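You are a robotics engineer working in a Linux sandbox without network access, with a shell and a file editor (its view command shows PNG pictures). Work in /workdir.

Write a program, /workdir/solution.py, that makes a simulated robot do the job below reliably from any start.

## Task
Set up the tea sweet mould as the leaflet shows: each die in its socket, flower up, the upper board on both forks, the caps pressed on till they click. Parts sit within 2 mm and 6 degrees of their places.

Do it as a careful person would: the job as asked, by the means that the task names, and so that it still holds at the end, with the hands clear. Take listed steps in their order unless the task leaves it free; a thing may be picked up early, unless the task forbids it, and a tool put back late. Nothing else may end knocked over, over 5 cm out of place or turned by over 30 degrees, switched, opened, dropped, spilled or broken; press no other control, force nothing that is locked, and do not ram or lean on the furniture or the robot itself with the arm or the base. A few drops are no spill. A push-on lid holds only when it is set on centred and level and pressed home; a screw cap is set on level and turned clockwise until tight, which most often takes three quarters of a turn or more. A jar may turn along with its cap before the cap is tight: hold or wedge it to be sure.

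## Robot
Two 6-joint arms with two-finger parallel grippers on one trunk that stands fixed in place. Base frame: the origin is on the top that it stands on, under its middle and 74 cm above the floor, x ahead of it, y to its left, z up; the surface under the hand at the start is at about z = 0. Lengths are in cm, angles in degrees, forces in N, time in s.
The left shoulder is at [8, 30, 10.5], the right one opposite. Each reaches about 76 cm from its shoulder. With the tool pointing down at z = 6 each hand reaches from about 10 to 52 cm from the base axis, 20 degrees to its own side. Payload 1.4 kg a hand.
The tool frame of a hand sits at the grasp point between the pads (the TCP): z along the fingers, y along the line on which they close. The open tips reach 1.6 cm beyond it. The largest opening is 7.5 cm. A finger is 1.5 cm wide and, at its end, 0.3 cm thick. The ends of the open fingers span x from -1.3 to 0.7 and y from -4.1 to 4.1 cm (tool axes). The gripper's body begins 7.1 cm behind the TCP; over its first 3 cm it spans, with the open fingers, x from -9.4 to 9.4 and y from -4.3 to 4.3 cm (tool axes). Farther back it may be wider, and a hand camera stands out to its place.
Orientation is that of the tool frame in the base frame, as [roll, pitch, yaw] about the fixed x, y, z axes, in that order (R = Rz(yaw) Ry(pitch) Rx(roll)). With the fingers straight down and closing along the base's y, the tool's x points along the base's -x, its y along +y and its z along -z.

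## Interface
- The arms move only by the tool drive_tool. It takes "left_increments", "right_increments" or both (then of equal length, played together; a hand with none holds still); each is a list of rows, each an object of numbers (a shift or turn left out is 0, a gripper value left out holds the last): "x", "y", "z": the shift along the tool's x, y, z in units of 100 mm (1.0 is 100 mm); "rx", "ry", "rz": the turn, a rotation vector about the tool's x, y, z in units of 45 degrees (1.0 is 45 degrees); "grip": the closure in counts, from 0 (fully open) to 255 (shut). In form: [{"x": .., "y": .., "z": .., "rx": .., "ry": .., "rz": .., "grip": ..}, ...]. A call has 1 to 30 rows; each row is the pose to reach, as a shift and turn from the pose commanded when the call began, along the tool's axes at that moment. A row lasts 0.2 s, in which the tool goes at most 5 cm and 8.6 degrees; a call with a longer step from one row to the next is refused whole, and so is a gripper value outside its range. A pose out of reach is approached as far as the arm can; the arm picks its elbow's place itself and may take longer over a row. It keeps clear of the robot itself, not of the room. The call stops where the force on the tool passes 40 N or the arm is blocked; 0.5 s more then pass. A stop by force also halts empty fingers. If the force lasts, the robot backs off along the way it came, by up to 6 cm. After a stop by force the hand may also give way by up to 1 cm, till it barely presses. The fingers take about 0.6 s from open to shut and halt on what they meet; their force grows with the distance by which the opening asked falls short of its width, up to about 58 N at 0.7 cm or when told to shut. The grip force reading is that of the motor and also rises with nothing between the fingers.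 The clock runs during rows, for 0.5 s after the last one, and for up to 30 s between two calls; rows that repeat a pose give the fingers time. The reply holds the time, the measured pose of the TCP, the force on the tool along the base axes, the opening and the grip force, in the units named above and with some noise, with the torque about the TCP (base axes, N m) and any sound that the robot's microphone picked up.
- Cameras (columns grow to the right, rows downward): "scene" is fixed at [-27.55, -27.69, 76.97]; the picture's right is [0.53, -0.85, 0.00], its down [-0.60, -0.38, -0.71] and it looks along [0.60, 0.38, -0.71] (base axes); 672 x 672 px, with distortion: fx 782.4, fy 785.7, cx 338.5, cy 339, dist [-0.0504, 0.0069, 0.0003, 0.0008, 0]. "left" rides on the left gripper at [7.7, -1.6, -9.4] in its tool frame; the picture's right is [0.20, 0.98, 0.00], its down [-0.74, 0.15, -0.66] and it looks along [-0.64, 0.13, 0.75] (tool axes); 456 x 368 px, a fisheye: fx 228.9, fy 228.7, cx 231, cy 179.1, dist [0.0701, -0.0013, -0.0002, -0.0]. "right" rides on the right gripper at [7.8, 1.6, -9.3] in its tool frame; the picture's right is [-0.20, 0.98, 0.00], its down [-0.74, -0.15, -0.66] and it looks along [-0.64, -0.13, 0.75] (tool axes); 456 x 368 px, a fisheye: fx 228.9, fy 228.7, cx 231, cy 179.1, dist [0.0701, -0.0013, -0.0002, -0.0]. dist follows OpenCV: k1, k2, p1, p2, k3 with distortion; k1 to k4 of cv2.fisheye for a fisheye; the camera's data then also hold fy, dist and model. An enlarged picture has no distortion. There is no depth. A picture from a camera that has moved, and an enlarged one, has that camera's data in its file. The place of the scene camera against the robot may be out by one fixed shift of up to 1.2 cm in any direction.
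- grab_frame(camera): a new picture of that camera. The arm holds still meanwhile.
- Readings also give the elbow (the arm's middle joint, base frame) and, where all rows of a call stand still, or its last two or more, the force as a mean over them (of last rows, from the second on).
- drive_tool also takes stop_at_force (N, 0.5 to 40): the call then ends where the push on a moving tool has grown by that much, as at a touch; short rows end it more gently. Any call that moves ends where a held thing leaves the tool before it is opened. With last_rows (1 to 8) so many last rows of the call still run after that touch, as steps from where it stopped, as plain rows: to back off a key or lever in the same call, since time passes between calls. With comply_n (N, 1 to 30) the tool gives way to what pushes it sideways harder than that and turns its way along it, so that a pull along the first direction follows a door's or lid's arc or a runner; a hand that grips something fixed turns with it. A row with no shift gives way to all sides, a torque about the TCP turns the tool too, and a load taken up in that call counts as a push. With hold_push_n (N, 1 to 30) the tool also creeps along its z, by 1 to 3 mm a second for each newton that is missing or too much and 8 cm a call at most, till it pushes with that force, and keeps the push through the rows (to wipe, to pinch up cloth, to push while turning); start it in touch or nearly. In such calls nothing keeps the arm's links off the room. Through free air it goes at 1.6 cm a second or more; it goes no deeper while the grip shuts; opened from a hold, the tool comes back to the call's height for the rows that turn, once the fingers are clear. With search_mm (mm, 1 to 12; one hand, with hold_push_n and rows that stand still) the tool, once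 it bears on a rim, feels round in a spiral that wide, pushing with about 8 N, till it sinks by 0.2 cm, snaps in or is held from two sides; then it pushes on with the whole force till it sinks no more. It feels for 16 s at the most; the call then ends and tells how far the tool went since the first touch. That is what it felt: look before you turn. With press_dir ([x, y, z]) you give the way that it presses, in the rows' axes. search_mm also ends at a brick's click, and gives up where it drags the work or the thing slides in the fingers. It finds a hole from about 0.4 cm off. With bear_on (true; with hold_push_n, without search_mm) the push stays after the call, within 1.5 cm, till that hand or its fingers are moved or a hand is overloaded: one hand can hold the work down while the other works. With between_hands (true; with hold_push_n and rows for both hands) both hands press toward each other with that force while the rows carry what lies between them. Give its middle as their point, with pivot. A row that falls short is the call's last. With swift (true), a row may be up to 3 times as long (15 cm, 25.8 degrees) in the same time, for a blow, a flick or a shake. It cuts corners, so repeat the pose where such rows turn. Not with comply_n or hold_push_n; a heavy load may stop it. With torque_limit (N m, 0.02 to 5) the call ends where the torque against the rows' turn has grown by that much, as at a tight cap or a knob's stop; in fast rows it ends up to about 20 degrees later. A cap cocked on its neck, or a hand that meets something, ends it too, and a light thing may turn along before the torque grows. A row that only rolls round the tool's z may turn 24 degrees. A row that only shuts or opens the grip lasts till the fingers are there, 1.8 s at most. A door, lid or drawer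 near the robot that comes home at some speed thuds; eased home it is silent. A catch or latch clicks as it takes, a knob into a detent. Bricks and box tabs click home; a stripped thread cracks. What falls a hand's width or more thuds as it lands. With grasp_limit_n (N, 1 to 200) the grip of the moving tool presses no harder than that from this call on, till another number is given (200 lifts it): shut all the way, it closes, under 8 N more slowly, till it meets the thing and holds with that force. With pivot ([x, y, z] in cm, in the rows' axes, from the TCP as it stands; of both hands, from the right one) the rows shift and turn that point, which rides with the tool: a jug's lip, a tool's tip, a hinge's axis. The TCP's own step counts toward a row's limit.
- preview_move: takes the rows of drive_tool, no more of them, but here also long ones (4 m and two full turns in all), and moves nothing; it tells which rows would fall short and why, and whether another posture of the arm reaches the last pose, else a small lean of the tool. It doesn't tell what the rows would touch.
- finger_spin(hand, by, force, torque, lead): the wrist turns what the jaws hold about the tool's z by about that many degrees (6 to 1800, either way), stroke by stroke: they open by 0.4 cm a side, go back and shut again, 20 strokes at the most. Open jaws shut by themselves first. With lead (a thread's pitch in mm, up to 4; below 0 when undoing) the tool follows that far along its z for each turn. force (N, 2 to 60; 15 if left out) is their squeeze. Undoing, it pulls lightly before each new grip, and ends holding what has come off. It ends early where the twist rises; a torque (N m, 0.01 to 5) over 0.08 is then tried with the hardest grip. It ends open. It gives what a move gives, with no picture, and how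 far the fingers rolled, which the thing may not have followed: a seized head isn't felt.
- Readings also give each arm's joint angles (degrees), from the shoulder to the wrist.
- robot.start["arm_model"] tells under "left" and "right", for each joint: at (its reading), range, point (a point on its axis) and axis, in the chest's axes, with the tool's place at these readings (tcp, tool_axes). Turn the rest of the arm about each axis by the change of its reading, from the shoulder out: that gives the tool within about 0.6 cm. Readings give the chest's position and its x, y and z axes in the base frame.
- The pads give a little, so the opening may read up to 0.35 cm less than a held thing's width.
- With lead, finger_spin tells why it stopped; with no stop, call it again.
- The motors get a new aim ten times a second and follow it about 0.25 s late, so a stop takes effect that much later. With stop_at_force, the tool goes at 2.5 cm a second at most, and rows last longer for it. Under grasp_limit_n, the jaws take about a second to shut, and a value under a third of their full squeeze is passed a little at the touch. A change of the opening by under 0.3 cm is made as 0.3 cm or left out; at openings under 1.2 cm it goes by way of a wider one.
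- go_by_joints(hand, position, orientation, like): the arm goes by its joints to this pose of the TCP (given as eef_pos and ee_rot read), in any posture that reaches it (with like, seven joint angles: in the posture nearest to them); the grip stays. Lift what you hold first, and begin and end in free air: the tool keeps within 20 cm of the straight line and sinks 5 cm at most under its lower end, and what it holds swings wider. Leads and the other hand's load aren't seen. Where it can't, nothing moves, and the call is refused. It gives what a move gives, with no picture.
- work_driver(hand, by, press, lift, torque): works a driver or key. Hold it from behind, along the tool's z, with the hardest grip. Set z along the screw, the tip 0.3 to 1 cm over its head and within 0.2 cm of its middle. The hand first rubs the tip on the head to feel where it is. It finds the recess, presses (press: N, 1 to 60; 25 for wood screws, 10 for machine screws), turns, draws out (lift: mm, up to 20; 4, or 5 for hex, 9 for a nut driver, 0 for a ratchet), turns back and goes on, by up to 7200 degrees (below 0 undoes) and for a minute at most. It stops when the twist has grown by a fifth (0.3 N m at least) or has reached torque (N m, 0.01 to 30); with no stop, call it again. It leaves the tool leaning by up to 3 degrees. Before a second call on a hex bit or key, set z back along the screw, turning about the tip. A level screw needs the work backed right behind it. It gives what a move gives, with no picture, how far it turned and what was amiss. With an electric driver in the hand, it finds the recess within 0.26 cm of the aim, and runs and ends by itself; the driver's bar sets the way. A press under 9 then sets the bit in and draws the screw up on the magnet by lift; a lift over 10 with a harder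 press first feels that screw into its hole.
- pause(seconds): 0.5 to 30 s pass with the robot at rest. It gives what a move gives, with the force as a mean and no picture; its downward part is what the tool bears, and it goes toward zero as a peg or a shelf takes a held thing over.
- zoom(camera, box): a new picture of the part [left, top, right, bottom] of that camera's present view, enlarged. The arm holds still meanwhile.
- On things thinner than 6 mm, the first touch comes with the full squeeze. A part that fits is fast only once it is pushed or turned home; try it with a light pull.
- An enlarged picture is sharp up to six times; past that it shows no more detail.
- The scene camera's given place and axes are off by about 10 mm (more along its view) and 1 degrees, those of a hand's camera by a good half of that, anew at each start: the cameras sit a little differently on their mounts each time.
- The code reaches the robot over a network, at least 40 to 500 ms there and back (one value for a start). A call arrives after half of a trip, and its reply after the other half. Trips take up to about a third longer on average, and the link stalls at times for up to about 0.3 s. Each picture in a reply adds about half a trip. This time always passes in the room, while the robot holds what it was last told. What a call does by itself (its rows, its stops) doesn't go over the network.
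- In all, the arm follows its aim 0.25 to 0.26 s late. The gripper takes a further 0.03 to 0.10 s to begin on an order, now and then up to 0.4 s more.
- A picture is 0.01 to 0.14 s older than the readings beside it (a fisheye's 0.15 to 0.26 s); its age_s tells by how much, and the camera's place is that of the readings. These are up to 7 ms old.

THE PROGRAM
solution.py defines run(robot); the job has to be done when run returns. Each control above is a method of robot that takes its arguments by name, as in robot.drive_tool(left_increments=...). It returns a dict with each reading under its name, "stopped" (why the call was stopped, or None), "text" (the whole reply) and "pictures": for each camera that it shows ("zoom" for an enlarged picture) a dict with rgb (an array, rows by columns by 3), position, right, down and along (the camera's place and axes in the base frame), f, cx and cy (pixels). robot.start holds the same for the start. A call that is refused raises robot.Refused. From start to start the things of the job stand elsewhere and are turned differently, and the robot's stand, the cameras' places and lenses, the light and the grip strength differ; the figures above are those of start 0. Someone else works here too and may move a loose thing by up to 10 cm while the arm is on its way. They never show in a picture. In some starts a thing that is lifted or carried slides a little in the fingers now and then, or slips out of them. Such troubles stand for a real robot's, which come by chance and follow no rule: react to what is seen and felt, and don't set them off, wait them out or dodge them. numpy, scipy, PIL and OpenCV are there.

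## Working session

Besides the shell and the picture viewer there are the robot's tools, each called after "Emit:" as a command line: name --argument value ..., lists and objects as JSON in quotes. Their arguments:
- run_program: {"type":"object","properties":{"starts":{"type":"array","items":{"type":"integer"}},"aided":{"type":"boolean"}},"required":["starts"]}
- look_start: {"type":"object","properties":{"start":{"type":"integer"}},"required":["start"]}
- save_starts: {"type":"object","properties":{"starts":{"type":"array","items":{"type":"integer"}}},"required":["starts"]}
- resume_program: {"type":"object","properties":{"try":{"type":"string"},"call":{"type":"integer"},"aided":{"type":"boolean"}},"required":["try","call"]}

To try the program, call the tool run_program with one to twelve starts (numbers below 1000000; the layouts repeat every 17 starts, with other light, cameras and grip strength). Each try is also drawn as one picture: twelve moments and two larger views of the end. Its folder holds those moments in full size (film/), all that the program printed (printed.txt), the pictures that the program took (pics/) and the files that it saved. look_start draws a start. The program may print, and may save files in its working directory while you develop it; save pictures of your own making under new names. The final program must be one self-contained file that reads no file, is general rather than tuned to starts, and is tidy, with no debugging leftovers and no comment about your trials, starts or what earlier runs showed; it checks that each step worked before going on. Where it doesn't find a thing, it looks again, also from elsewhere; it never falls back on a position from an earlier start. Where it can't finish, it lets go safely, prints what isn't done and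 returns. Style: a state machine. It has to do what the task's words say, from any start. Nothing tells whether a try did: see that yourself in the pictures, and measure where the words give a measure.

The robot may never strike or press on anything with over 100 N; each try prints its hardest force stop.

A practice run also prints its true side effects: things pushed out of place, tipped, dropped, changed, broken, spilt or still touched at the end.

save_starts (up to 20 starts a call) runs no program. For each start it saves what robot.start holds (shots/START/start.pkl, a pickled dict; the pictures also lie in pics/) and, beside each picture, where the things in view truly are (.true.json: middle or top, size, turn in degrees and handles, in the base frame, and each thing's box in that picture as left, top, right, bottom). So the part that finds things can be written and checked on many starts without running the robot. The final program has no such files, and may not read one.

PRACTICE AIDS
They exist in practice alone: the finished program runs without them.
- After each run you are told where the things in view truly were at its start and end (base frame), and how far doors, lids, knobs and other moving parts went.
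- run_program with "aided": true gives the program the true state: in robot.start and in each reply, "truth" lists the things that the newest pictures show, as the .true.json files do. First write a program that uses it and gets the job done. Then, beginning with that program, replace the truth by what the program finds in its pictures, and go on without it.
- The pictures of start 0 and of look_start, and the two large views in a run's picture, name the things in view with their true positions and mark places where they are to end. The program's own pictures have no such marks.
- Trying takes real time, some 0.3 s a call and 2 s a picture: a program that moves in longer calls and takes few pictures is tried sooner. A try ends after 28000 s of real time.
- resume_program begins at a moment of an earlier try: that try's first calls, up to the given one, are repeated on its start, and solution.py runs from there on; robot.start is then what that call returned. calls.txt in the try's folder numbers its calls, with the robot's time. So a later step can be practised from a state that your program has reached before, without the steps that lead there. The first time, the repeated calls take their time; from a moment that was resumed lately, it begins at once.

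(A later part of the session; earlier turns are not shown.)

```bash
cd /workdir && cat parts/a_kin.py parts/b_shapes.py
```

```text
"""Assembles the tea sweet mould: five dies, two forks, the upper board and two caps.

Lengths are in cm and angles in radians. A pose is a 4 x 4 matrix.
"""
import functools
import math

import cv2
import numpy as np
from scipy.sparse.csgraph import dijkstra
from scipy.spatial import ConvexHull
from scipy.spatial.transform import Rotation

DEG = math.pi / 180


# ---------------------------------------------------------------- poses

def pose(position=(0, 0, 0), rotation=None):
    T = np.eye(4)
    T[:3, 3] = position
    if rotation is not None:
        T[:3, :3] = rotation
    return T


def shift(x=0.0, y=0.0, z=0.0):
    return pose((x, y, z))


def turn(axis, angle):
    """A turn about the x, y or z axis."""
    i, j = {'x': (1, 2), 'y': (2, 0), 'z': (0, 1)}[axis]
    T = np.zeros(np.shape(angle) + (4, 4)) + np.eye(4)
    T[..., i, i] = T[..., j, j] = np.cos(angle)
    T[..., j, i] = np.sin(angle)
    T[..., i, j] = -T[..., j, i]
    return T


def flat_pose(x, y, yaw, z=0.0):
    return shift(x, y, z) @ turn('z', yaw)


def inv(T):
    return np.linalg.inv(T)


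def apply(T, points):
    """The points as moved by a pose, or by each of a stack of poses."""
    origin = T[:3, 3] if T.ndim == 2 else T[:, None, :3, 3]
    return np.asarray(points, float) @ T[..., :3, :3].swapaxes(-1, -2) + origin


def rotvec(R):
    return Rotation.from_matrix(R[..., :3, :3]).as_rotvec()


def rotmat(vector):
    return cv2.Rodrigues(np.asarray(vector, float))[0]


def twist(T):
    """The shift and rotation vector of a pose."""
    return np.r_[T[:3, 3], rotvec(T)]


def from_twist(x):
    return pose(x[:3], rotmat(x[3:]))


def adjoint(T):
    """Takes a small twist from a frame's own axes to those of its parent."""
    R = T[:3, :3]
    return np.block([[R, np.cross(T[:3, 3], R.T).T], [np.zeros((3, 3)), R]])


def spread(shifts, degrees, frame=np.eye(4)):
    """The covariance of a twist with these standard deviations along and about the frame's axes."""
    root = adjoint(frame) * np.r_[np.ones(3) * shifts, np.ones(3) * degrees * DEG]
    return root @ root.T


def blend(A, B, share):
    """The pose that lies this share of the way from A to B."""
    return A @ from_twist(twist(inv(A) @ B) * share)


def yaw_of(T):
    return math.atan2(T[1, 0] - T[0, 1], T[0, 0] + T[1, 1])


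def tilt_of(T):
    return math.acos(np.clip(T[2, 2], -1, 1))


def wrap(angle, period=2 * math.pi):
    return (angle + period / 2) % period - period / 2


def norm(vectors):
    return np.linalg.norm(vectors, axis=-1)


def unit(vectors):
    return np.asarray(vectors, float) / np.maximum(norm(vectors), 1e-12)[..., None]


def ramp(values, low, high):
    return np.clip((values - low) / (high - low), 0, 1)


# ---------------------------------------------------------------- kinematics

HANDS = ('left', 'right')
SIDE = {'left': 1, 'right': -1}
SHOULDER = (2.0, 10.5)
UPPER_ARM = 26.4
FOREARM = (-6.0, 24.5)
WRIST = 7.4
WRIST_TO_TCP = np.array([4.39, 0.0, 16.63])


def arm_base(hand):
    return np.array([6.0, 30.0 * SIDE[hand], 0.0])


def joint_limits(hand):
    swing = (-173, 148) if hand == 'left' else (-148, 173)
    return np.array([swing, (-88, 118), (2, 175), (-88, 88), (-88, 88), (-118, 118)]).T * DEG


def link_poses(hand, q):
    """Poses of the shoulder, elbow, forearm's end, wrist and tool at joint angles q."""
    q = np.asarray(q).T
    shoulder = pose(arm_base(hand)) @ turn('z', q[0]) @ shift(SHOULDER[0], 0, SHOULDER[1]) @ turn('y', q[1])
    elbow = shoulder @ shift(z=UPPER_ARM) @ turn('y', q[2])
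    end = elbow @ shift(FOREARM[0], 0, FOREARM[1]) @ turn('y', q[3])
    wrist = end @ shift(z=WRIST) @ turn('x', q[4])
    return shoulder, elbow, end, wrist, wrist @ turn('z', q[5]) @ pose(WRIST_TO_TCP)


def tool_pose(hand, q):
    return link_poses(hand, q)[-1]


def joint_twists(hand, q):
    """The twist in the base frame that each joint makes, as columns."""
    shoulder, elbow, end, wrist, _ = link_poses(hand, q)
    frames = pose(arm_base(hand)), shoulder, elbow, end, wrist, wrist
    return np.array([adjoint(T)[:, axis] for T, axis in zip(frames, (5, 4, 4, 4, 3, 5))]).T


def solve_joints(hand, T):
    """Joint angles (elbow up, limits not checked) for tool poses; not a number beyond the arm's length."""
    x, y, z = np.moveaxis(T[..., :3, 3] - T[..., :3, :3] @ WRIST_TO_TCP - arm_base(hand), -1, 0)
    swing = np.arctan2(y, x)
    R = turn('z', -swing) @ T
    pitch = np.arctan2(R[..., 0, 2], R[..., 2, 2]) % (2 * math.pi)
    out = np.hypot(x, y) - WRIST * np.sin(pitch) - SHOULDER[0]
    up = z - WRIST * np.cos(pitch) - SHOULDER[1]
    forearm = math.hypot(*FOREARM)
    cosine = (out * out + up * up - UPPER_ARM ** 2 - forearm ** 2) / (2 * UPPER_ARM * forearm)
    bend = np.arccos(np.where(abs(cosine) < 1, cosine, np.nan))
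    lean = np.arctan2(out, up) - np.arctan2(forearm * np.sin(bend), UPPER_ARM + forearm * cosine)
    elbow = bend - math.atan2(*FOREARM)
    return np.stack([swing, lean, elbow, pitch - lean - elbow,
                     -np.arcsin(np.clip(R[..., 1, 2], -1, 1)), np.arctan2(R[..., 1, 0], R[..., 1, 1])], -1)
# ---------------------------------------------------------------- shapes

BODY, RIM, PAINT, DETAIL = range(4)
UP = np.array([0.0, 0.0, 1.0])


def polygon(corners, half_x, half_y=None):
    angles = np.arange(corners) * 2 * math.pi / corners
    return np.c_[half_x * np.cos(angles), (half_y or half_x) * np.sin(angles)]


def rectangle(x0, x1, y0, y1):
    return np.array([(x0, y0), (x1, y0), (x1, y1), (x0, y1)], float)


def side_normals(outline):
    return unit((np.roll(outline, -1, 0) - outline)[:, ::-1] * [1, -1])


def ring(outline, z, grow=0.0):
    """An anticlockwise outline at height z, its sides moved outward by grow."""
    after = side_normals(outline)
    before = np.roll(after, 1, 0)
    mitre = (after + before) / (1 + (after * before).sum(1, keepdims=True))
    return np.c_[outline + grow * mitre, np.full(len(outline), float(z))]


def prism(outline, z0, z1):
    return np.vstack([ring(outline, z0), ring(outline, z1)])


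def convex(points):
    """The faces of the points' convex hull, as rows (normal, offset); inside is negative."""
    faces = ConvexHull(points).equations
    return faces[np.unique(faces.round(4) + 0.0, axis=0, return_index=True)[1]]


def place_solids(solids, T, grow=0.0):
    back = inv(T)
    return [faces @ back - [0, 0, 0, grow] for faces in solids]


def hidden(points, eye, solids):
    """Which of the points the solids hide from the eye."""
    result = np.zeros(len(points), bool)
    for faces in solids:
        at_eye = (faces[:, :3] @ eye + faces[:, 3])[:, None]
        slope = faces[:, :3] @ (points - eye).T
        crossing = -at_eye / np.where(slope == 0, 1e-12, slope)
        enter = np.where(slope < 0, crossing, 0).max(0)
        leave = np.where(slope >= 0, crossing, 1).min(0)
        result |= np.maximum(enter, 0) < np.minimum(leave, 1)
    return result


class Body:
    """The room that something takes: convex solids that hide what is behind, and boxes to keep clear of."""

    def __init__(self, *blocks):
        self.solids, self.hulls, self.boxes = [], [], []
        for block in blocks:
            self.add_block(*block)

    def add_solid(self, points):
        self.solids.append(convex(points))
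        self.hulls.append(points)

    def add_box(self, x0, x1, y0, y1, z0, z1, rounding=0.0, frame=np.eye(4)):
        low, high = np.array([x0, y0, z0]), np.array([x1, y1, z1])
        self.boxes.append((frame @ pose((low + high) / 2), (high - low) / 2, rounding))

    def add_block(self, x0, x1, y0, y1, z0, z1, rounding=0.0, frame=np.eye(4)):
        self.add_solid(apply(frame, prism(rectangle(x0, x1, y0, y1), z0, z1)))
        self.add_box(x0, x1, y0, y1, z0, z1, rounding, frame)


class Shape(Body):
    """A kind of thing: points along its edges, and how it may lie and be gripped. Its origin is under its middle."""

    def __init__(self, colour, outline, height, turns=1, spacing=0.14):
        super().__init__()
        self.colour, self.outline, self.height, self.spacing = colour, outline, height, spacing
        self.middle = UP * height / 2
        self.radius = norm(ring(outline, height / 2)).max()
        self.skin = np.vstack([np.linspace(a, b, math.ceil(norm(b - a) / 1.2), endpoint=False)
                               for points in (ring(outline, 0), ring(outline, height))
                               for a, b in zip(points, np.roll(points, -1, 0))])
        self.symmetries = turn('z', np.arange(turns) * 2 * math.pi / turns)
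        self.edges = np.zeros((0, 5, 3))  # point, direction, outward, and the normals of both faces
        self.kinds = np.zeros(0, int)
        self.rests = [np.eye(4)]
        self.grasps = []  # tool pose, width, cost

    def add_rest(self, rotation, height):
        """A way to lie on the table, with the middle at this height."""
        self.rests.append(shift(z=height) @ rotation @ pose(-self.middle))

    def add_grasps(self, point, heading, width, tilts, cost=0.0):
        """Grasps with the pads on both sides of the point, tilted about the line on which they close."""
        for tilt in np.array(tilts) * DEG:
            back = PAD + 0.3 * min(1, abs(math.sin(tilt)) / 0.6)
            tool = pose(point) @ turn('z', heading) @ turn('y', math.pi - tilt) @ shift(z=-back)
            self.grasps.append((tool, width, cost))

    def add_edge(self, a, b, face_a, face_b, kind, outward=None):
        count = max(1, round(norm(b - a) / self.spacing))
        rows = np.empty((count, 5, 3))
        rows[:, 0] = a + (np.arange(count)[:, None] + 0.5) / count * (b - a)
        rows[:, 1:] = unit(b - a), face_a + face_b if outward is None else outward, face_a, face_b
        self.edges = np.vstack([self.edges, rows])
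        self.kinds = np.r_[self.kinds, [kind] * count]

    def add_loft(self, rings, kind=BODY, first=0):
        """The edges of a body whose sections are the rings, from the bottom up."""
        bands = [unit(np.cross(np.roll(low, -1, 0) - low, high - low)) for low, high in zip(rings, rings[1:])]
        faces = [np.tile(-UP, (len(rings[0]), 1))] + bands + [np.tile(UP, (len(rings[0]), 1))]
        for level, points in enumerate(rings):
            for i in range(len(points)):
                if level >= first:
                    self.add_edge(points[i - 1], points[i], faces[level][i - 1], faces[level + 1][i - 1], kind)
                if level:
                    self.add_edge(rings[level - 1][i], points[i], faces[level][i - 1], faces[level][i], kind)

    def add_patch(self, outline, z, kind, grow=0.0):
        """The border of a dark patch or a hole in a top face."""
        points = ring(outline, z, grow)
        for a, b, normal in zip(points, np.roll(points, -1, 0), side_normals(outline)):
            self.add_edge(a, b, UP, UP, kind, np.r_[normal, 0])

    def visible(self, T, blockers=(), backdrop=()):
        """Points, directions, outward normals and kinds of the edges that a camera sees of the shape at T.

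        The backdrop is what has the shape's own colour, so that an outline in front of it is faint.
        """
        eye = inv(T)[:3, 3]
        points, along, outward, face_a, face_b = self.edges.transpose(1, 0, 2)
        sight = unit(eye - points)
        front_a, front_b = (face_a * sight).sum(1), (face_b * sight).sum(1)
        fold = (face_a * face_b).sum(1)
        outline = (front_a > 0) != (front_b > 0)
        inner = (np.minimum(front_a, front_b) > 0.15) & ((fold < 0.3) | (fold > 0.9999))
        chosen = np.flatnonzero(outline | inner)
        chosen = chosen[~hidden(points[chosen], eye, place_solids(self.solids, np.eye(4), -0.03))]
        chosen = chosen[~hidden(apply(T, points[chosen]), np.zeros(3), blockers)]
        across = unit(np.cross(along[chosen], sight[chosen]))
        across *= np.sign((across * outward[chosen]).sum(1, keepdims=True))
        seen = apply(T, points[chosen])
        faint = inner[chosen] | hidden(9 * seen, np.zeros(3), backdrop)
        kinds = np.where(faint & (self.kinds[chosen] == BODY), DETAIL, self.kinds[chosen])
        return seen, along[chosen] @ T[:3, :3].T, across @ T[:3, :3].T, kinds


OPEN = 7.5
PAD = 0.55  # the middle of what the fingertips hold lies this far beyond the TCP
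DIE_HEIGHT = 4.0
BOARD_TOP = 3.6
SOCKET_FLOOR = 2.6
FORK_HEIGHT = 1.6
FORK_X = 15.85
UPPER_HEIGHT = 2.4
UPPER_Z = BOARD_TOP + FORK_HEIGHT
CAP_Z = UPPER_Z + UPPER_HEIGHT
CAP_HEIGHT = 2.1
POST_X = 14.3
POST_TOP = 8.65

# outline, place along the board, turns that leave it the same, petals, half sizes of the flower
DIES = {
    'round': (polygon(16, 1.6), -9.6, 16, 16, (1.3, 1.3)),
    'square': (rectangle(-1.3, 1.3, -1.3, 1.3), -4.8, 4, 4, (1.05, 1.05)),
    'oval': (polygon(12, 1.2, 1.9), 0.0, 2, 10, (0.9, 1.47)),
    'hexagonal': (polygon(6, 1.7), 4.8, 6, 6, (1.18, 1.18)),
    'diamond': (polygon(4, 1.5, 2.0), 9.6, 2, 4, (1.11, 1.48)),
}


def die_shape(kind):
    outline, _, turns, petals, size = DIES[kind]
    shape = Shape('yellow', outline, DIE_HEIGHT, turns)
    rings = [ring(outline, 0, -0.1), ring(outline, 0.1), ring(outline, DIE_HEIGHT - 0.1),
             ring(outline, DIE_HEIGHT, -0.1)]
    shape.add_loft(rings)
    shape.add_solid(np.vstack(rings))
    x, y = outline.max(0)
    shape.add_box(-x, x, -y, y, 0, DIE_HEIGHT, 0 if kind == 'square' else 1.1)
    half = min(0.305, 0.48 * math.tan(math.pi / petals))
    petal = np.array([(0.21, 0), (0.57, -half), (1, 0), (0.57, half)])
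    for i in range(petals):
        shape.add_patch(petal @ turn('z', 2 * math.pi * i / petals)[:2, :2].T * size, DIE_HEIGHT, PAINT)
    normals = side_normals(outline)
    depths = (normals * outline).sum(1)
    for normal, depth in list(zip(normals, depths))[:len(outline) // turns]:
        heading = math.atan2(normal[1], normal[0])
        narrowest = depth < depths.min() + 0.01
        if narrowest:
            shape.add_rest(turn('y', 90 * DEG) @ turn('z', -heading), depth)
        if narrowest or depth > depths.max() - 0.01:
            for z, cost in ((2.7, 0.0), (1.4, 1.0)):
                shape.add_grasps(UP * z, heading + 90 * DEG, 2 * depth, range(-180, 180, 10), cost + (not narrowest))
    shape.add_rest(turn('y', math.pi), DIE_HEIGHT / 2)
    return shape


def fork_shape():
    outline = np.array([(3.1, -1.7), (3.1, 1.7), (-3.1, 1.7), (-3.1, 0.68), (-0.92, 0.68),
                        (-0.92, -0.68), (-3.1, -0.68), (-3.1, -1.7)])
    shape = Shape('yellow', outline, FORK_HEIGHT)
    shape.add_loft([ring(outline, 0), ring(outline, FORK_HEIGHT)])
    for box in ((-0.92, 3.1, -1.7, 1.7), (-3.1, 3.1, 0.68, 1.7), (-3.1, 3.1, -1.7, -0.68)):
        shape.add_solid(prism(rectangle(*box), 0, FORK_HEIGHT))
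    shape.add_box(-3.1, 3.1, -1.7, 1.7, 0, FORK_HEIGHT)
    for heading in (0, math.pi):
        shape.add_grasps((0.9, 0, 1.5), heading, 3.4, range(-30, 50, 10))
    return shape


def cap_shape():
    profile = ((1.24, 0), (1.3, 0.06), (1.3, 1.7), (1.1, 1.9), (0.6, 2.05), (0.1, CAP_HEIGHT))
    shape = Shape('red', polygon(12, 1.3), CAP_HEIGHT, 24)
    shape.add_loft([ring(polygon(32, r), z) for r, z in profile])
    shape.add_solid(np.vstack([ring(polygon(16, r), z) for r, z in profile]))
    shape.add_box(-1.3, 1.3, -1.3, 1.3, 0, CAP_HEIGHT, 1.3)
    shape.add_rest(turn('y', 90 * DEG), 1.3)
    shape.add_rest(turn('y', math.pi), CAP_HEIGHT / 2)
    shape.add_grasps(UP * 1.2, 0, 2.6, range(-180, 180, 10))
    return shape


def upper_shape():
    outline = rectangle(-16, 16, -2.8, 2.8)
    shape = Shape('wood', outline, UPPER_HEIGHT, spacing=0.2)
    shape.add_loft([ring(outline, 0), ring(outline, UPPER_HEIGHT)])
    shape.add_block(-16, 16, -2.8, 2.8, 0, UPPER_HEIGHT)
    for hole, x, *_ in DIES.values():
        shape.add_patch(hole + (x, 0), UPPER_HEIGHT, RIM, 0.08)
    for x in (-POST_X, POST_X):
        shape.add_patch(polygon(10, 0.7) + (x, 0), UPPER_HEIGHT, RIM)
    for x in range(-8, 9, 2):
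        for heading in (0, math.pi):
            shape.add_grasps((x, 0, 1.3), heading, 5.6, range(-20, 40, 10), (x / 5) ** 2)
    return shape


def lower_shape():
    outline = rectangle(-17.8, 17.8, -3.6, 3.6)
    shape = Shape('wood', outline, BOARD_TOP, spacing=0.2)
    shape.add_loft([ring(outline, 0), ring(outline, BOARD_TOP)])
    shape.add_solid(prism(outline, 0, BOARD_TOP - 0.05))
    shape.add_box(-17.8, 17.8, -3.6, 3.6, 0, BOARD_TOP)
    for hole, x, *_ in DIES.values():
        shape.add_patch(hole + (x, 0), BOARD_TOP, RIM, 0.17)
    profile = ((0.6, BOARD_TOP), (0.6, 7.35), (0.47, 7.5), (0.4, 7.51), (0.4, 8.4), (0.25, POST_TOP))
    for end in (-1, 1):
        x = end * POST_X
        post = [ring(polygon(16, r) + (x, 0), z) for r, z in profile]
        shape.add_loft(post, DETAIL, first=1)
        shape.add_solid(np.vstack(post[:2])[::2])
        shape.add_solid(np.vstack(post[3:])[::2])
        shape.add_box(x - 0.6, x + 0.6, -0.6, 0.6, 0, POST_TOP, 0.6)
        for side in (-1, 1):
            rail = rectangle(-2, 2, -0.41, 0.41) + (end * 15.35, side * 2.16)
            rings = [ring(rail, BOARD_TOP), ring(rail, BOARD_TOP + 0.25), ring(rail, BOARD_TOP + 0.4, -0.15)]
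            shape.add_loft(rings, DETAIL)
            shape.add_solid(np.vstack(rings))
    return shape


def leaflet_shape():
    shape = Shape('white', rectangle(-21, 21, -9.65, 9.65), 26.5, spacing=0.5)
    sheet = rectangle(-21, 21, 0, 29.7)
    front = shift(y=-9.65) @ turn('x', 63 * DEG)
    shape.add_loft([apply(front, ring(sheet, z)) for z in (-0.1, 0)])
    shape.add_solid(np.vstack([ring(shape.outline, 0), apply(front, ring(sheet, 0))]))
    shape.add_box(-21.5, 21.5, 0, 30.5, -4, 0.4, frame=front)
    shape.add_box(-21.5, 21.5, 0, 10, 0, 19)
    return shape


SHAPES = {kind: die_shape(kind) for kind in DIES}
SHAPES.update(fork=fork_shape(), cap=cap_shape(), upper=upper_shape(), lower=lower_shape(), leaflet=leaflet_shape())

# sections of a finger: z, from x, to x, from y, to y
FINGER = ((-3.84, -4.91, 0.77, 0.21, 1.56), (-1.61, -2.79, 0.75, 0.02, 0.66), (1.18, -0.6, 0.61, 0.0, 0.26))
FINGER_ROOM = ((-6.8, -9.3, 0.8, 0, 2.3), (-4.9, -9.3, 0.8, 0, 2.3), (-3.7, -5.3, 0.8, 0, 1.7),
               (-1.5, -3.1, 0.8, 0, 0.75), (1.5, -0.5, 0.7, 0, 0.3))


def finger_rings(sections, gap):
    """For each finger, its sections at this opening."""
    return [[ring(rectangle(x0, x1, *sorted((side * (gap / 2 + y0), side * (gap / 2 + y1)))), z)
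             for z, x0, x1, y0, y1 in sections] for side in (-1, 1)]


def fingers_shape(gap):
    shape = Shape('black', rectangle(-4, 1, -4, 4), 1)
    for rings in finger_rings(FINGER, gap):
        shape.add_loft(rings, first=2)
    return shape


@functools.cache
def gripper_body(gap):
    body = Body((-9.3, 0.3, -4.3, 4.3, -8.6, -6.5), (-7.3, -1.5, -2.9, 2.9, -19, -8.6, 2.9),
                (-1.5, 9.8, -3.4, 3.4, -13.5, -10.9))
    body.add_box(-9.3, 0.8, -gap / 2 - 2.3, gap / 2 + 2.3, -6.8, 1.6)
    for rings in finger_rings(FINGER_ROOM, gap):
        for pair in zip(rings, rings[1:]):
            body.add_solid(np.vstack(pair))
    return body


BRASS_AND_LABEL = Body((-2.8, 2.8, -3.7, -3.5, 0.3, 3.3),
                       *((x - 0.6, x + 0.6, -0.6, 0.6, BOARD_TOP, POST_TOP) for x in (-POST_X, POST_X)))
LINKS = (Body((-3.5, 3.5, -4, 4, -3.5, 30)), Body((-9.5, -2.5, -4, 4, -2, 28)), Body((-9.3, 3, -3.5, 3.5, -3, 10.7)))
ARM_FOOT = Body((-3.6, 3.6, -10, 10, 0, 2), (-4.5, 4.5, -4.5, 4.5, 0, 14, 4.5))
MAST = Body((-5, 5, -5, 5, 0, 6.5, 5), (-18.5, -13.5, -2.5, 2.5, 54, 68), (-16, -8, -7, 7, 63, 73))
MAST.add_block(-2.3, 2.3, -2.3, 2.3, 0, 53, 2.3, shift(z=5) @ turn('y', -17 * DEG))
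```

```bash
cd /workdir && cat parts/c_vision.py parts/d_belief.py
```

```text
# ---------------------------------------------------------------- pictures

def sample(image, pixels):
    pixels = pixels.astype(np.float32)
    return cv2.remap(image, pixels[..., 0], pixels[..., 1], cv2.INTER_LINEAR, borderMode=cv2.BORDER_REPLICATE)


class Picture:
    """A picture with its lens, and maps of the parts' colours, judged against the table's."""

    def __init__(self, data, table_colour=None):
        self.pose = pose(data['position'], Rotation.from_matrix(
            np.array([data['right'], data['down'], data['along']]).T).as_matrix())
        self.focal = np.array([data['f'], data.get('fy', data['f'])])
        self.centre = np.array([data['cx'], data['cy']])
        self.fisheye = data.get('model') == 'fisheye'
        self.distortion = data.get('dist', (0, 0))
        self.size = np.array(data['rgb'].shape[1::-1])
        self.rgb = cv2.GaussianBlur(data['rgb'].astype(np.float32), (0, 0), 0.8)
        logs = np.log(self.rgb + 6)
        tint = logs[..., :2] - logs[..., 1:]
        if table_colour is None:
            likely = (abs(tint[..., 0] - 0.27) < 0.18) & (tint[..., 1] < tint[..., 0] - 0.06) & (logs[..., 1] > 4)
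            table_colour = np.median(np.dstack([tint, logs[..., 1]])[likely], 0) if likely.sum() > 500 \
                else np.array([0.23, 0.07, 4.8])
        self.table_colour = table_colour
        red, yellow = (tint - table_colour[:2]).astype(np.float32).transpose(2, 0, 1)
        light = (logs[..., 1] - table_colour[2]).astype(np.float32)
        self.maps = {
            'yellow': ramp(yellow - 0.6 * np.maximum(red, 0), 0.08, 0.22) * ramp(red, 0.42, 0.25)
            * ramp(light, -1.9, -1.4),
            'wood': ramp(red + 0.3 * yellow, 0.15, 0.4) * ramp(red, 0.12, 0.25) * ramp(light, -0.1, -0.5),
            'red': ramp(red - 1.2 * yellow, 0.35, 0.7),
            'white': ramp(red, -0.08, -0.15) * ramp(yellow, 0.16, 0.08) * ramp(light, 0.0, 0.25),
            'black': ramp(red, 0.1, -0.05) * ramp(light, -0.5, -0.9),
            'table': ramp(abs(red), 0.16, 0.09) * ramp(abs(yellow), 0.16, 0.09),
            'light': logs.mean(2),
        }

    def pixels(self, points):
        """Where points of the camera's frame show."""
        off_axis = np.maximum(np.hypot(points[..., 0], points[..., 1]), 1e-9)
        if self.fisheye:
            r = np.arctan2(off_axis, points[..., 2])
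        else:
            r = np.minimum(off_axis / np.maximum(points[..., 2], 1e-3), 20)
        r = r * (1 + self.distortion[0] * r ** 2 + self.distortion[1] * r ** 4)
        return self.centre + self.focal * points[..., :2] * (r / off_axis)[..., None]

    def rays(self, pixels):
        flat = (np.asarray(pixels, float) - self.centre) / self.focal
        r = bent = np.linalg.norm(flat, axis=-1, keepdims=True)
        for _ in range(6):
            r = bent / (1 + self.distortion[0] * r ** 2 + self.distortion[1] * r ** 4)
        angle = r if self.fisheye else np.arctan(r)
        return np.concatenate([unit(flat) * np.sin(angle), np.cos(angle)], -1)

    def shows(self, pixels, border=3):
        inside = ((pixels > border) & (pixels < self.size - 1 - border)).all(-1)
        if self.fisheye:
            inside &= np.linalg.norm(pixels - self.centre, axis=-1) < 1.12 * self.focal[0] - border
        return inside

    def pixel_motion(self, points, pivot):
        """How the points' pixels move (N x 2 x 6) with a small shift and turn in the pivot's frame."""
        here = self.pixels(points)
        lens = np.stack([self.pixels(points + 1e-4 * axis) - here for axis in pivot[:3, :3].T], -1) / 1e-4
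        return np.concatenate([lens, np.cross(apply(inv(pivot), points)[:, None], lens)], -1)


class Fit:
    """The pose of a shape in a camera's frame, found in pictures that were all taken from one place.

    The doubt is the covariance of the guess, in the shape's own frame.
    """

    def __init__(self, shape, pictures, guess, doubt, blockers=(), backdrop=()):
        self.shape, self.pictures, self.guess = shape, pictures, guess
        self.blockers, self.backdrop = blockers, backdrop
        self.doubt = doubt + spread(0.003, 0.01)
        self.stiffness = inv(self.doubt)
        self.offset = np.zeros(6)
        self.overlap = self.quality = self.paint = self.sharpness = self.expected = 0.0
        self.miss, self.error = np.zeros(6), self.doubt

    @property
    def pose(self):
        return self.guess @ from_twist(self.offset)

    def _edges(self):
        return self.shape.visible(self.pose, self.blockers, self.backdrop)

    def _step(self, change):
        self.offset = twist(from_twist(self.offset) @ from_twist(change))

    def search(self, tolerance, count=1200):
        """A random search for the pose at which the outline parts the shape's colour from the rest."""
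        picture = self.pictures[-1]
        random = np.random.default_rng(0)
        trials = random.normal(size=(count, 6)) @ np.linalg.cholesky(self.doubt).T
        for width in tolerance * np.array([1.5, 1.2, 0.9, 0.6, 0.4]):
            points, _, across, kinds = self._edges()
            usable = np.flatnonzero((kinds <= RIM) & picture.shows(picture.pixels(points)))
            if len(usable) < 8:
                break
            usable = random.permutation(usable)[:220]
            points, across, rim = points[usable], across[usable], kinds[usable] == RIM
            here = picture.pixels(points)
            outward = picture.pixels(points + width * across) - here
            motion = picture.pixel_motion(points, self.pose)
            trials[0] = 0
            moved = here + (trials @ motion.reshape(-1, 6).T).reshape(len(trials), -1, 2)
            colour, light = picture.maps[self.shape.colour], picture.maps['light']
            score = np.maximum(sample(colour, moved - outward) - sample(colour, moved + outward), 0)
            if rim.any():
                at, out = moved[:, rim], 0.7 * outward[rim]
                score[:, rim] = ramp(sample(light, at + out) - sample(light, at - out), 0.05, 0.35) \
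                    * sample(colour, at + out)
            offsets = self.offset + trials
            score = score.mean(1) - 0.004 * (offsets @ self.stiffness * offsets).sum(1)
            best = trials[np.argsort(-score)[:max(4, len(trials) // 40)]]
            self.overlap = score.max()
            self._step(best[0])
            effect = np.einsum('ni,nij->nj', outward / (outward ** 2).sum(1, keepdims=True), motion)
            scatter = inv(8 * effect.T @ effect / len(effect) + 4 * self.stiffness)
            trials = (best - best[0])[random.integers(len(best), size=count // 2)] \
                + random.normal(size=(count // 2, 6)) @ np.linalg.cholesky(scatter).T
        return self

    def _match(self, picture, edges, reach):
        """For each edge point: its motion across the edge, and the three likeliest steps in colour near it."""
        keep = picture.shows(picture.pixels(edges[0]), 4)
        points, along, across, kinds = (part[keep] for part in edges)
        if not len(points):
            return None
        here = picture.pixels(points)
        tangent = unit(picture.pixels(points + 0.01 * along) - here)
        normal = tangent[:, ::-1] * [1, -1]
        scale = ((picture.pixels(points + 0.01 * across) - here) * normal).sum(1) / 0.01
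        normal *= np.sign(scale)[:, None]
        scale = abs(scale)
        half = int(np.clip(reach * np.median(scale), 2, 30)) + 4
        steps = np.arange(-half, half + 1.0)
        line = here[:, None] + normal[:, None] * steps[:, None]
        profile = sum(sample(picture.rgb, line + tangent[:, None] * s) for s in (-1.3, 0, 1.3)) / 3
        change = profile[:, 2:] - profile[:, :-2]
        size = np.linalg.norm(change, axis=2)
        before, peak, after = size[:, 1:-3], size[:, 2:-2], size[:, 3:-1]
        strength = ((peak >= before) & (peak > after)) * ramp(peak, 2.5, 6 + 0.12 * profile[:, 3:-3].mean(2))
        colour = sample(picture.maps[self.shape.colour], line)
        inside, outside = colour[:, :-6], colour[:, 6:]
        brighter = change[:, 2:-2].sum(2) > 0
        strength *= np.choose(kinds[:, None], [ramp(inside - outside, 0.05, 0.5),
                                               np.where(brighter, 1, 0.5) * ramp(outside, -0.2, 0.5),
                                               brighter * ramp(peak, 8, 25), np.full_like(peak, 0.6)])
        where = steps[3:-3] + 0.5 * (after - before) / np.maximum(2 * peak - before - after, 1e-6)
        top = np.argsort(-strength * (1 - 0.3 * abs(steps[3:-3]) / half), axis=1)[:, :3]
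        motion = np.einsum('ni,nij->nj', normal, picture.pixel_motion(points, self.pose))
        return (motion, np.clip(np.take_along_axis(where, top, 1), -half, half),
                np.take_along_axis(strength, top, 1), scale, kinds, normal)

    def refine(self, reaches=(0.35, 0.18, 0.08)):
        """Pulls the shape's edges onto the edges in the pictures, and judges the outcome."""
        for reach in reaches:
            edges = self._edges()
            found = [match for match in (self._match(p, edges, reach) for p in self.pictures) if match]
            if not found:
                return self
            motion, where, strength, scale, kinds, normal = (np.concatenate(part) for part in zip(*found))
            change = np.zeros(6)
            for share in (0.7, 0.55, 0.45, 0.35, 0.3, 0.25):
                blur = np.hypot(share * reach * scale, 0.6)
                miss = where - (motion @ change)[:, None]
                trust = strength * np.exp(-0.5 * (miss / blur[:, None]) ** 2)
                weight = trust / (trust.sum(1, keepdims=True) + 0.25) / blur[:, None] ** 2 / 3
                information = motion.T @ (motion * weight.sum(1)[:, None])
                change += np.linalg.solve(information + self.stiffness,
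                                          motion.T @ (weight * miss).sum(1) - self.stiffness @ (self.offset + change))
            pull = self.stiffness @ (self.offset + change)
            self._step(change)

        hit = (strength * (abs(miss) < np.hypot(0.36 * self.shape.spacing * scale, 0.9)[:, None])).max(1) > 0.3
        sure = (kinds != DETAIL) & ((kinds != PAINT) | (scale > 14))
        every, matched = (normal[which].T @ normal[which] for which in (sure, sure & hit))
        worst_way = np.linalg.eigvals(np.linalg.solve(every + 3 * np.eye(2), matched + np.eye(2))).real.min()
        self.quality = (worst_way + hit[sure].sum() / (sure.sum() + 5)) / 2
        self.paint = hit[kinds == PAINT].sum() / ((kinds == PAINT).sum() + 5)
        self.expected = max((match[4] != DETAIL).sum() for match in found) * self.shape.spacing
        self.sharpness = np.percentile(scale, 85)

        error = inv(information + inv(spread(3, 30)))
        self.miss = self.offset + error @ pull
        middle = edges[0].mean(0)
        size = 2.5 * norm(edges[0].std(0)) + 0.1
        depth = np.r_[middle @ self.pose[:3, :3], 0, 0, 0] * (0.02 + 0.5 / self.sharpness) / size
        self.error = 4 * error + np.outer(depth, depth) + spread(0.015, 2.5 / size, pose(apply(inv(self.pose), middle)))
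        return self


def rough_poses(shape, rest, picture, camera, rays):
    """The likeliest poses of a shape that lies in one way, with its middle on one of the rays, which fall by 1."""
    middle = apply(rest, shape.middle)
    spots = camera[:3, 3] + rays * (camera[2, 3] - middle[2]) - middle
    centre = np.median(spots, 0)
    period = 2 * math.pi / (len(shape.symmetries) if abs(rest[2, 2]) > 0.9 else 1)
    width, colour = 0.25 + shape.radius / 25, picture.maps[shape.colour]
    found = []
    for yaw in np.linspace(0, period, math.ceil(period * shape.radius / width / 2), endpoint=False):
        T = turn('z', yaw) @ rest
        points, _, across, kinds = shape.visible(inv(camera) @ pose(centre) @ T)
        outline = np.flatnonzero(kinds == BODY)
        outline = outline[::len(outline) // 70 + 1]
        moved = points[outline] + ((spots - centre) @ camera[:3, :3])[:, None]
        inner, outer = (picture.pixels(moved + step * across[outline]) for step in (-width, width))
        score = (np.maximum(sample(colour, inner) - sample(colour, outer), 0) * picture.shows(outer)).mean(1)
        found.append((score.max(), pose(spots[score.argmax()]) @ T))
    found.sort(key=lambda pair: -pair[0])
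    best = [T for score, T in found[:3] if score > 0.75 * found[0][0]] or [found[0][1]]
    return best + [pose(T[:3, 3] + T[:3, :3] @ shape.middle) @ turn('z', math.pi) @ pose(rotation=T[:3, :3])
                   @ pose(-shape.middle) for T in best[:2] if period > 6]


# ---------------------------------------------------------------- belief

PLAY = np.array([0.08, 0.06, 0.06, 0.12, 0.1, 0.1]) * DEG  # what each move leaves unknown of the joints
BACKLASH = 0.12 * DEG  # of the first joint, to either side


class Belief:
    """A Kalman filter over the errors of the arms and cameras and the poses of the things.

    Each entry is a pose in its parent's frame, or six joint errors. A hand's name stands for its true tool frame.
    """

    def __init__(self):
        self.value, self.parent, self.block = {}, {}, {}
        self.covariance = np.zeros((0, 0))
        self.readings, self.backlash = {}, {}

    def set(self, name, value, doubt, parent=None):
        if name not in self.block:
            self.block[name] = slice(len(self.covariance), len(self.covariance) + 6)
            self.covariance = np.pad(self.covariance, (0, 6))
        block = self.block[name]
        self.covariance[block] = self.covariance[:, block] = 0
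        self.covariance[block, block] = doubt
        self.value[name], self.parent[name] = value, parent

    def loosen(self, name, doubt):
        self.covariance[self.block[name], self.block[name]] += doubt

    def add_arm(self, hand, q):
        self.readings[hand], self.backlash[hand] = q, 0.0
        self.set(hand + ' base', np.eye(4), spread((0.7, 0.4, 0.25), 0.3, pose(arm_base(hand))))
        self.set(hand + ' offsets', np.zeros(6), np.diag(np.array([0.15, 0.15, 0.15, 1.8, 1.6, 1.6]) * DEG) ** 2)
        self.set(hand + ' play', np.zeros(6), np.diag(PLAY ** 2))

    def move(self, hand, q):
        """Takes in new joint readings."""
        travel = q - self.readings[hand]
        self.readings[hand] = q
        self.backlash[hand] = np.clip(self.backlash[hand] - travel[0], -BACKLASH, BACKLASH)
        kept = math.exp(-norm(travel) / (4 * DEG))
        block = self.block[hand + ' play']
        self.value[hand + ' play'] *= kept
        self.covariance[block] *= kept
        self.covariance[:, block] *= kept
        self.loosen(hand + ' play', np.diag(PLAY ** 2) * (1 - kept ** 2))
        self.loosen(hand + ' offsets', np.diag(PLAY ** 2) * 0.2 * norm(travel))

    def _slack(self, hand, q):
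        """By how much the true joint angles exceed the readings q."""
        slack = np.zeros_like(q) + self.value[hand + ' offsets'] + self.value[hand + ' play']
        slack[..., 0] += self.backlash[hand]
        slack[..., 1] += (0.26 + 0.41 * np.sin(q[..., 1])) * DEG
        return slack

    def links(self, hand, q):
        """The true link poses at the readings q."""
        return [self.value[hand + ' base'] @ T for T in link_poses(hand, q + self._slack(hand, q))]

    def joints(self, hand, T):
        """The readings at which the tool truly is at T."""
        q = solve_joints(hand, inv(self.value[hand + ' base']) @ T)
        return q - self._slack(hand, q)

    def _locate(self, name):
        """A frame's pose, and the twist in the base frame that each error gives it."""
        if name is None:
            return np.eye(4), np.zeros((6, len(self.covariance)))
        if name in HANDS:
            T, effect = self._locate(name + ' base')
            q = self.readings[name] + self._slack(name, self.readings[name])
            effect[:, self.block[name + ' offsets']] = effect[:, self.block[name + ' play']] = \
                adjoint(T) @ joint_twists(name, q)
            return T @ tool_pose(name, q), effect
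        T, effect = self._locate(self.parent[name])
        T = T @ self.value[name]
        effect[:, self.block[name]] = adjoint(T)
        return T, effect

    def pose(self, name, frame=None):
        return inv(self._locate(frame)[0]) @ self._locate(name)[0]

    def _effect(self, name, frame):
        T, effect = self._locate(name)
        return adjoint(inv(T)) @ (effect - self._locate(frame)[1])

    def doubt(self, name, frame=None):
        """The covariance, in its own axes, of one frame's pose in another."""
        effect = self._effect(name, frame)
        return effect @ self.covariance @ effect.T

    def attach(self, name, parent, doubt):
        """From now on the thing moves with this parent."""
        self.set(name, self.pose(name, parent), doubt, parent)

    def surprise(self, name, frame, miss, error):
        """By how many standard deviations a measured pose is off the expected one."""
        return math.sqrt(miss @ np.linalg.solve(self.doubt(name, frame) + error, miss))

    def measure(self, name, frame, miss, error):
        """Takes in the twist from the expected to the measured pose of one frame in another, and its covariance."""
        effect = self._effect(name, frame)
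        gain = np.linalg.solve(self.doubt(name, frame) + error, effect @ self.covariance).T
        change = gain @ miss
        self.covariance -= gain @ effect @ self.covariance
        self.covariance = (self.covariance + self.covariance.T) / 2
        for key, value in self.value.items():
            step = change[self.block[key]]
            self.value[key] = value + step if value.ndim == 1 else value @ from_twist(step)
```

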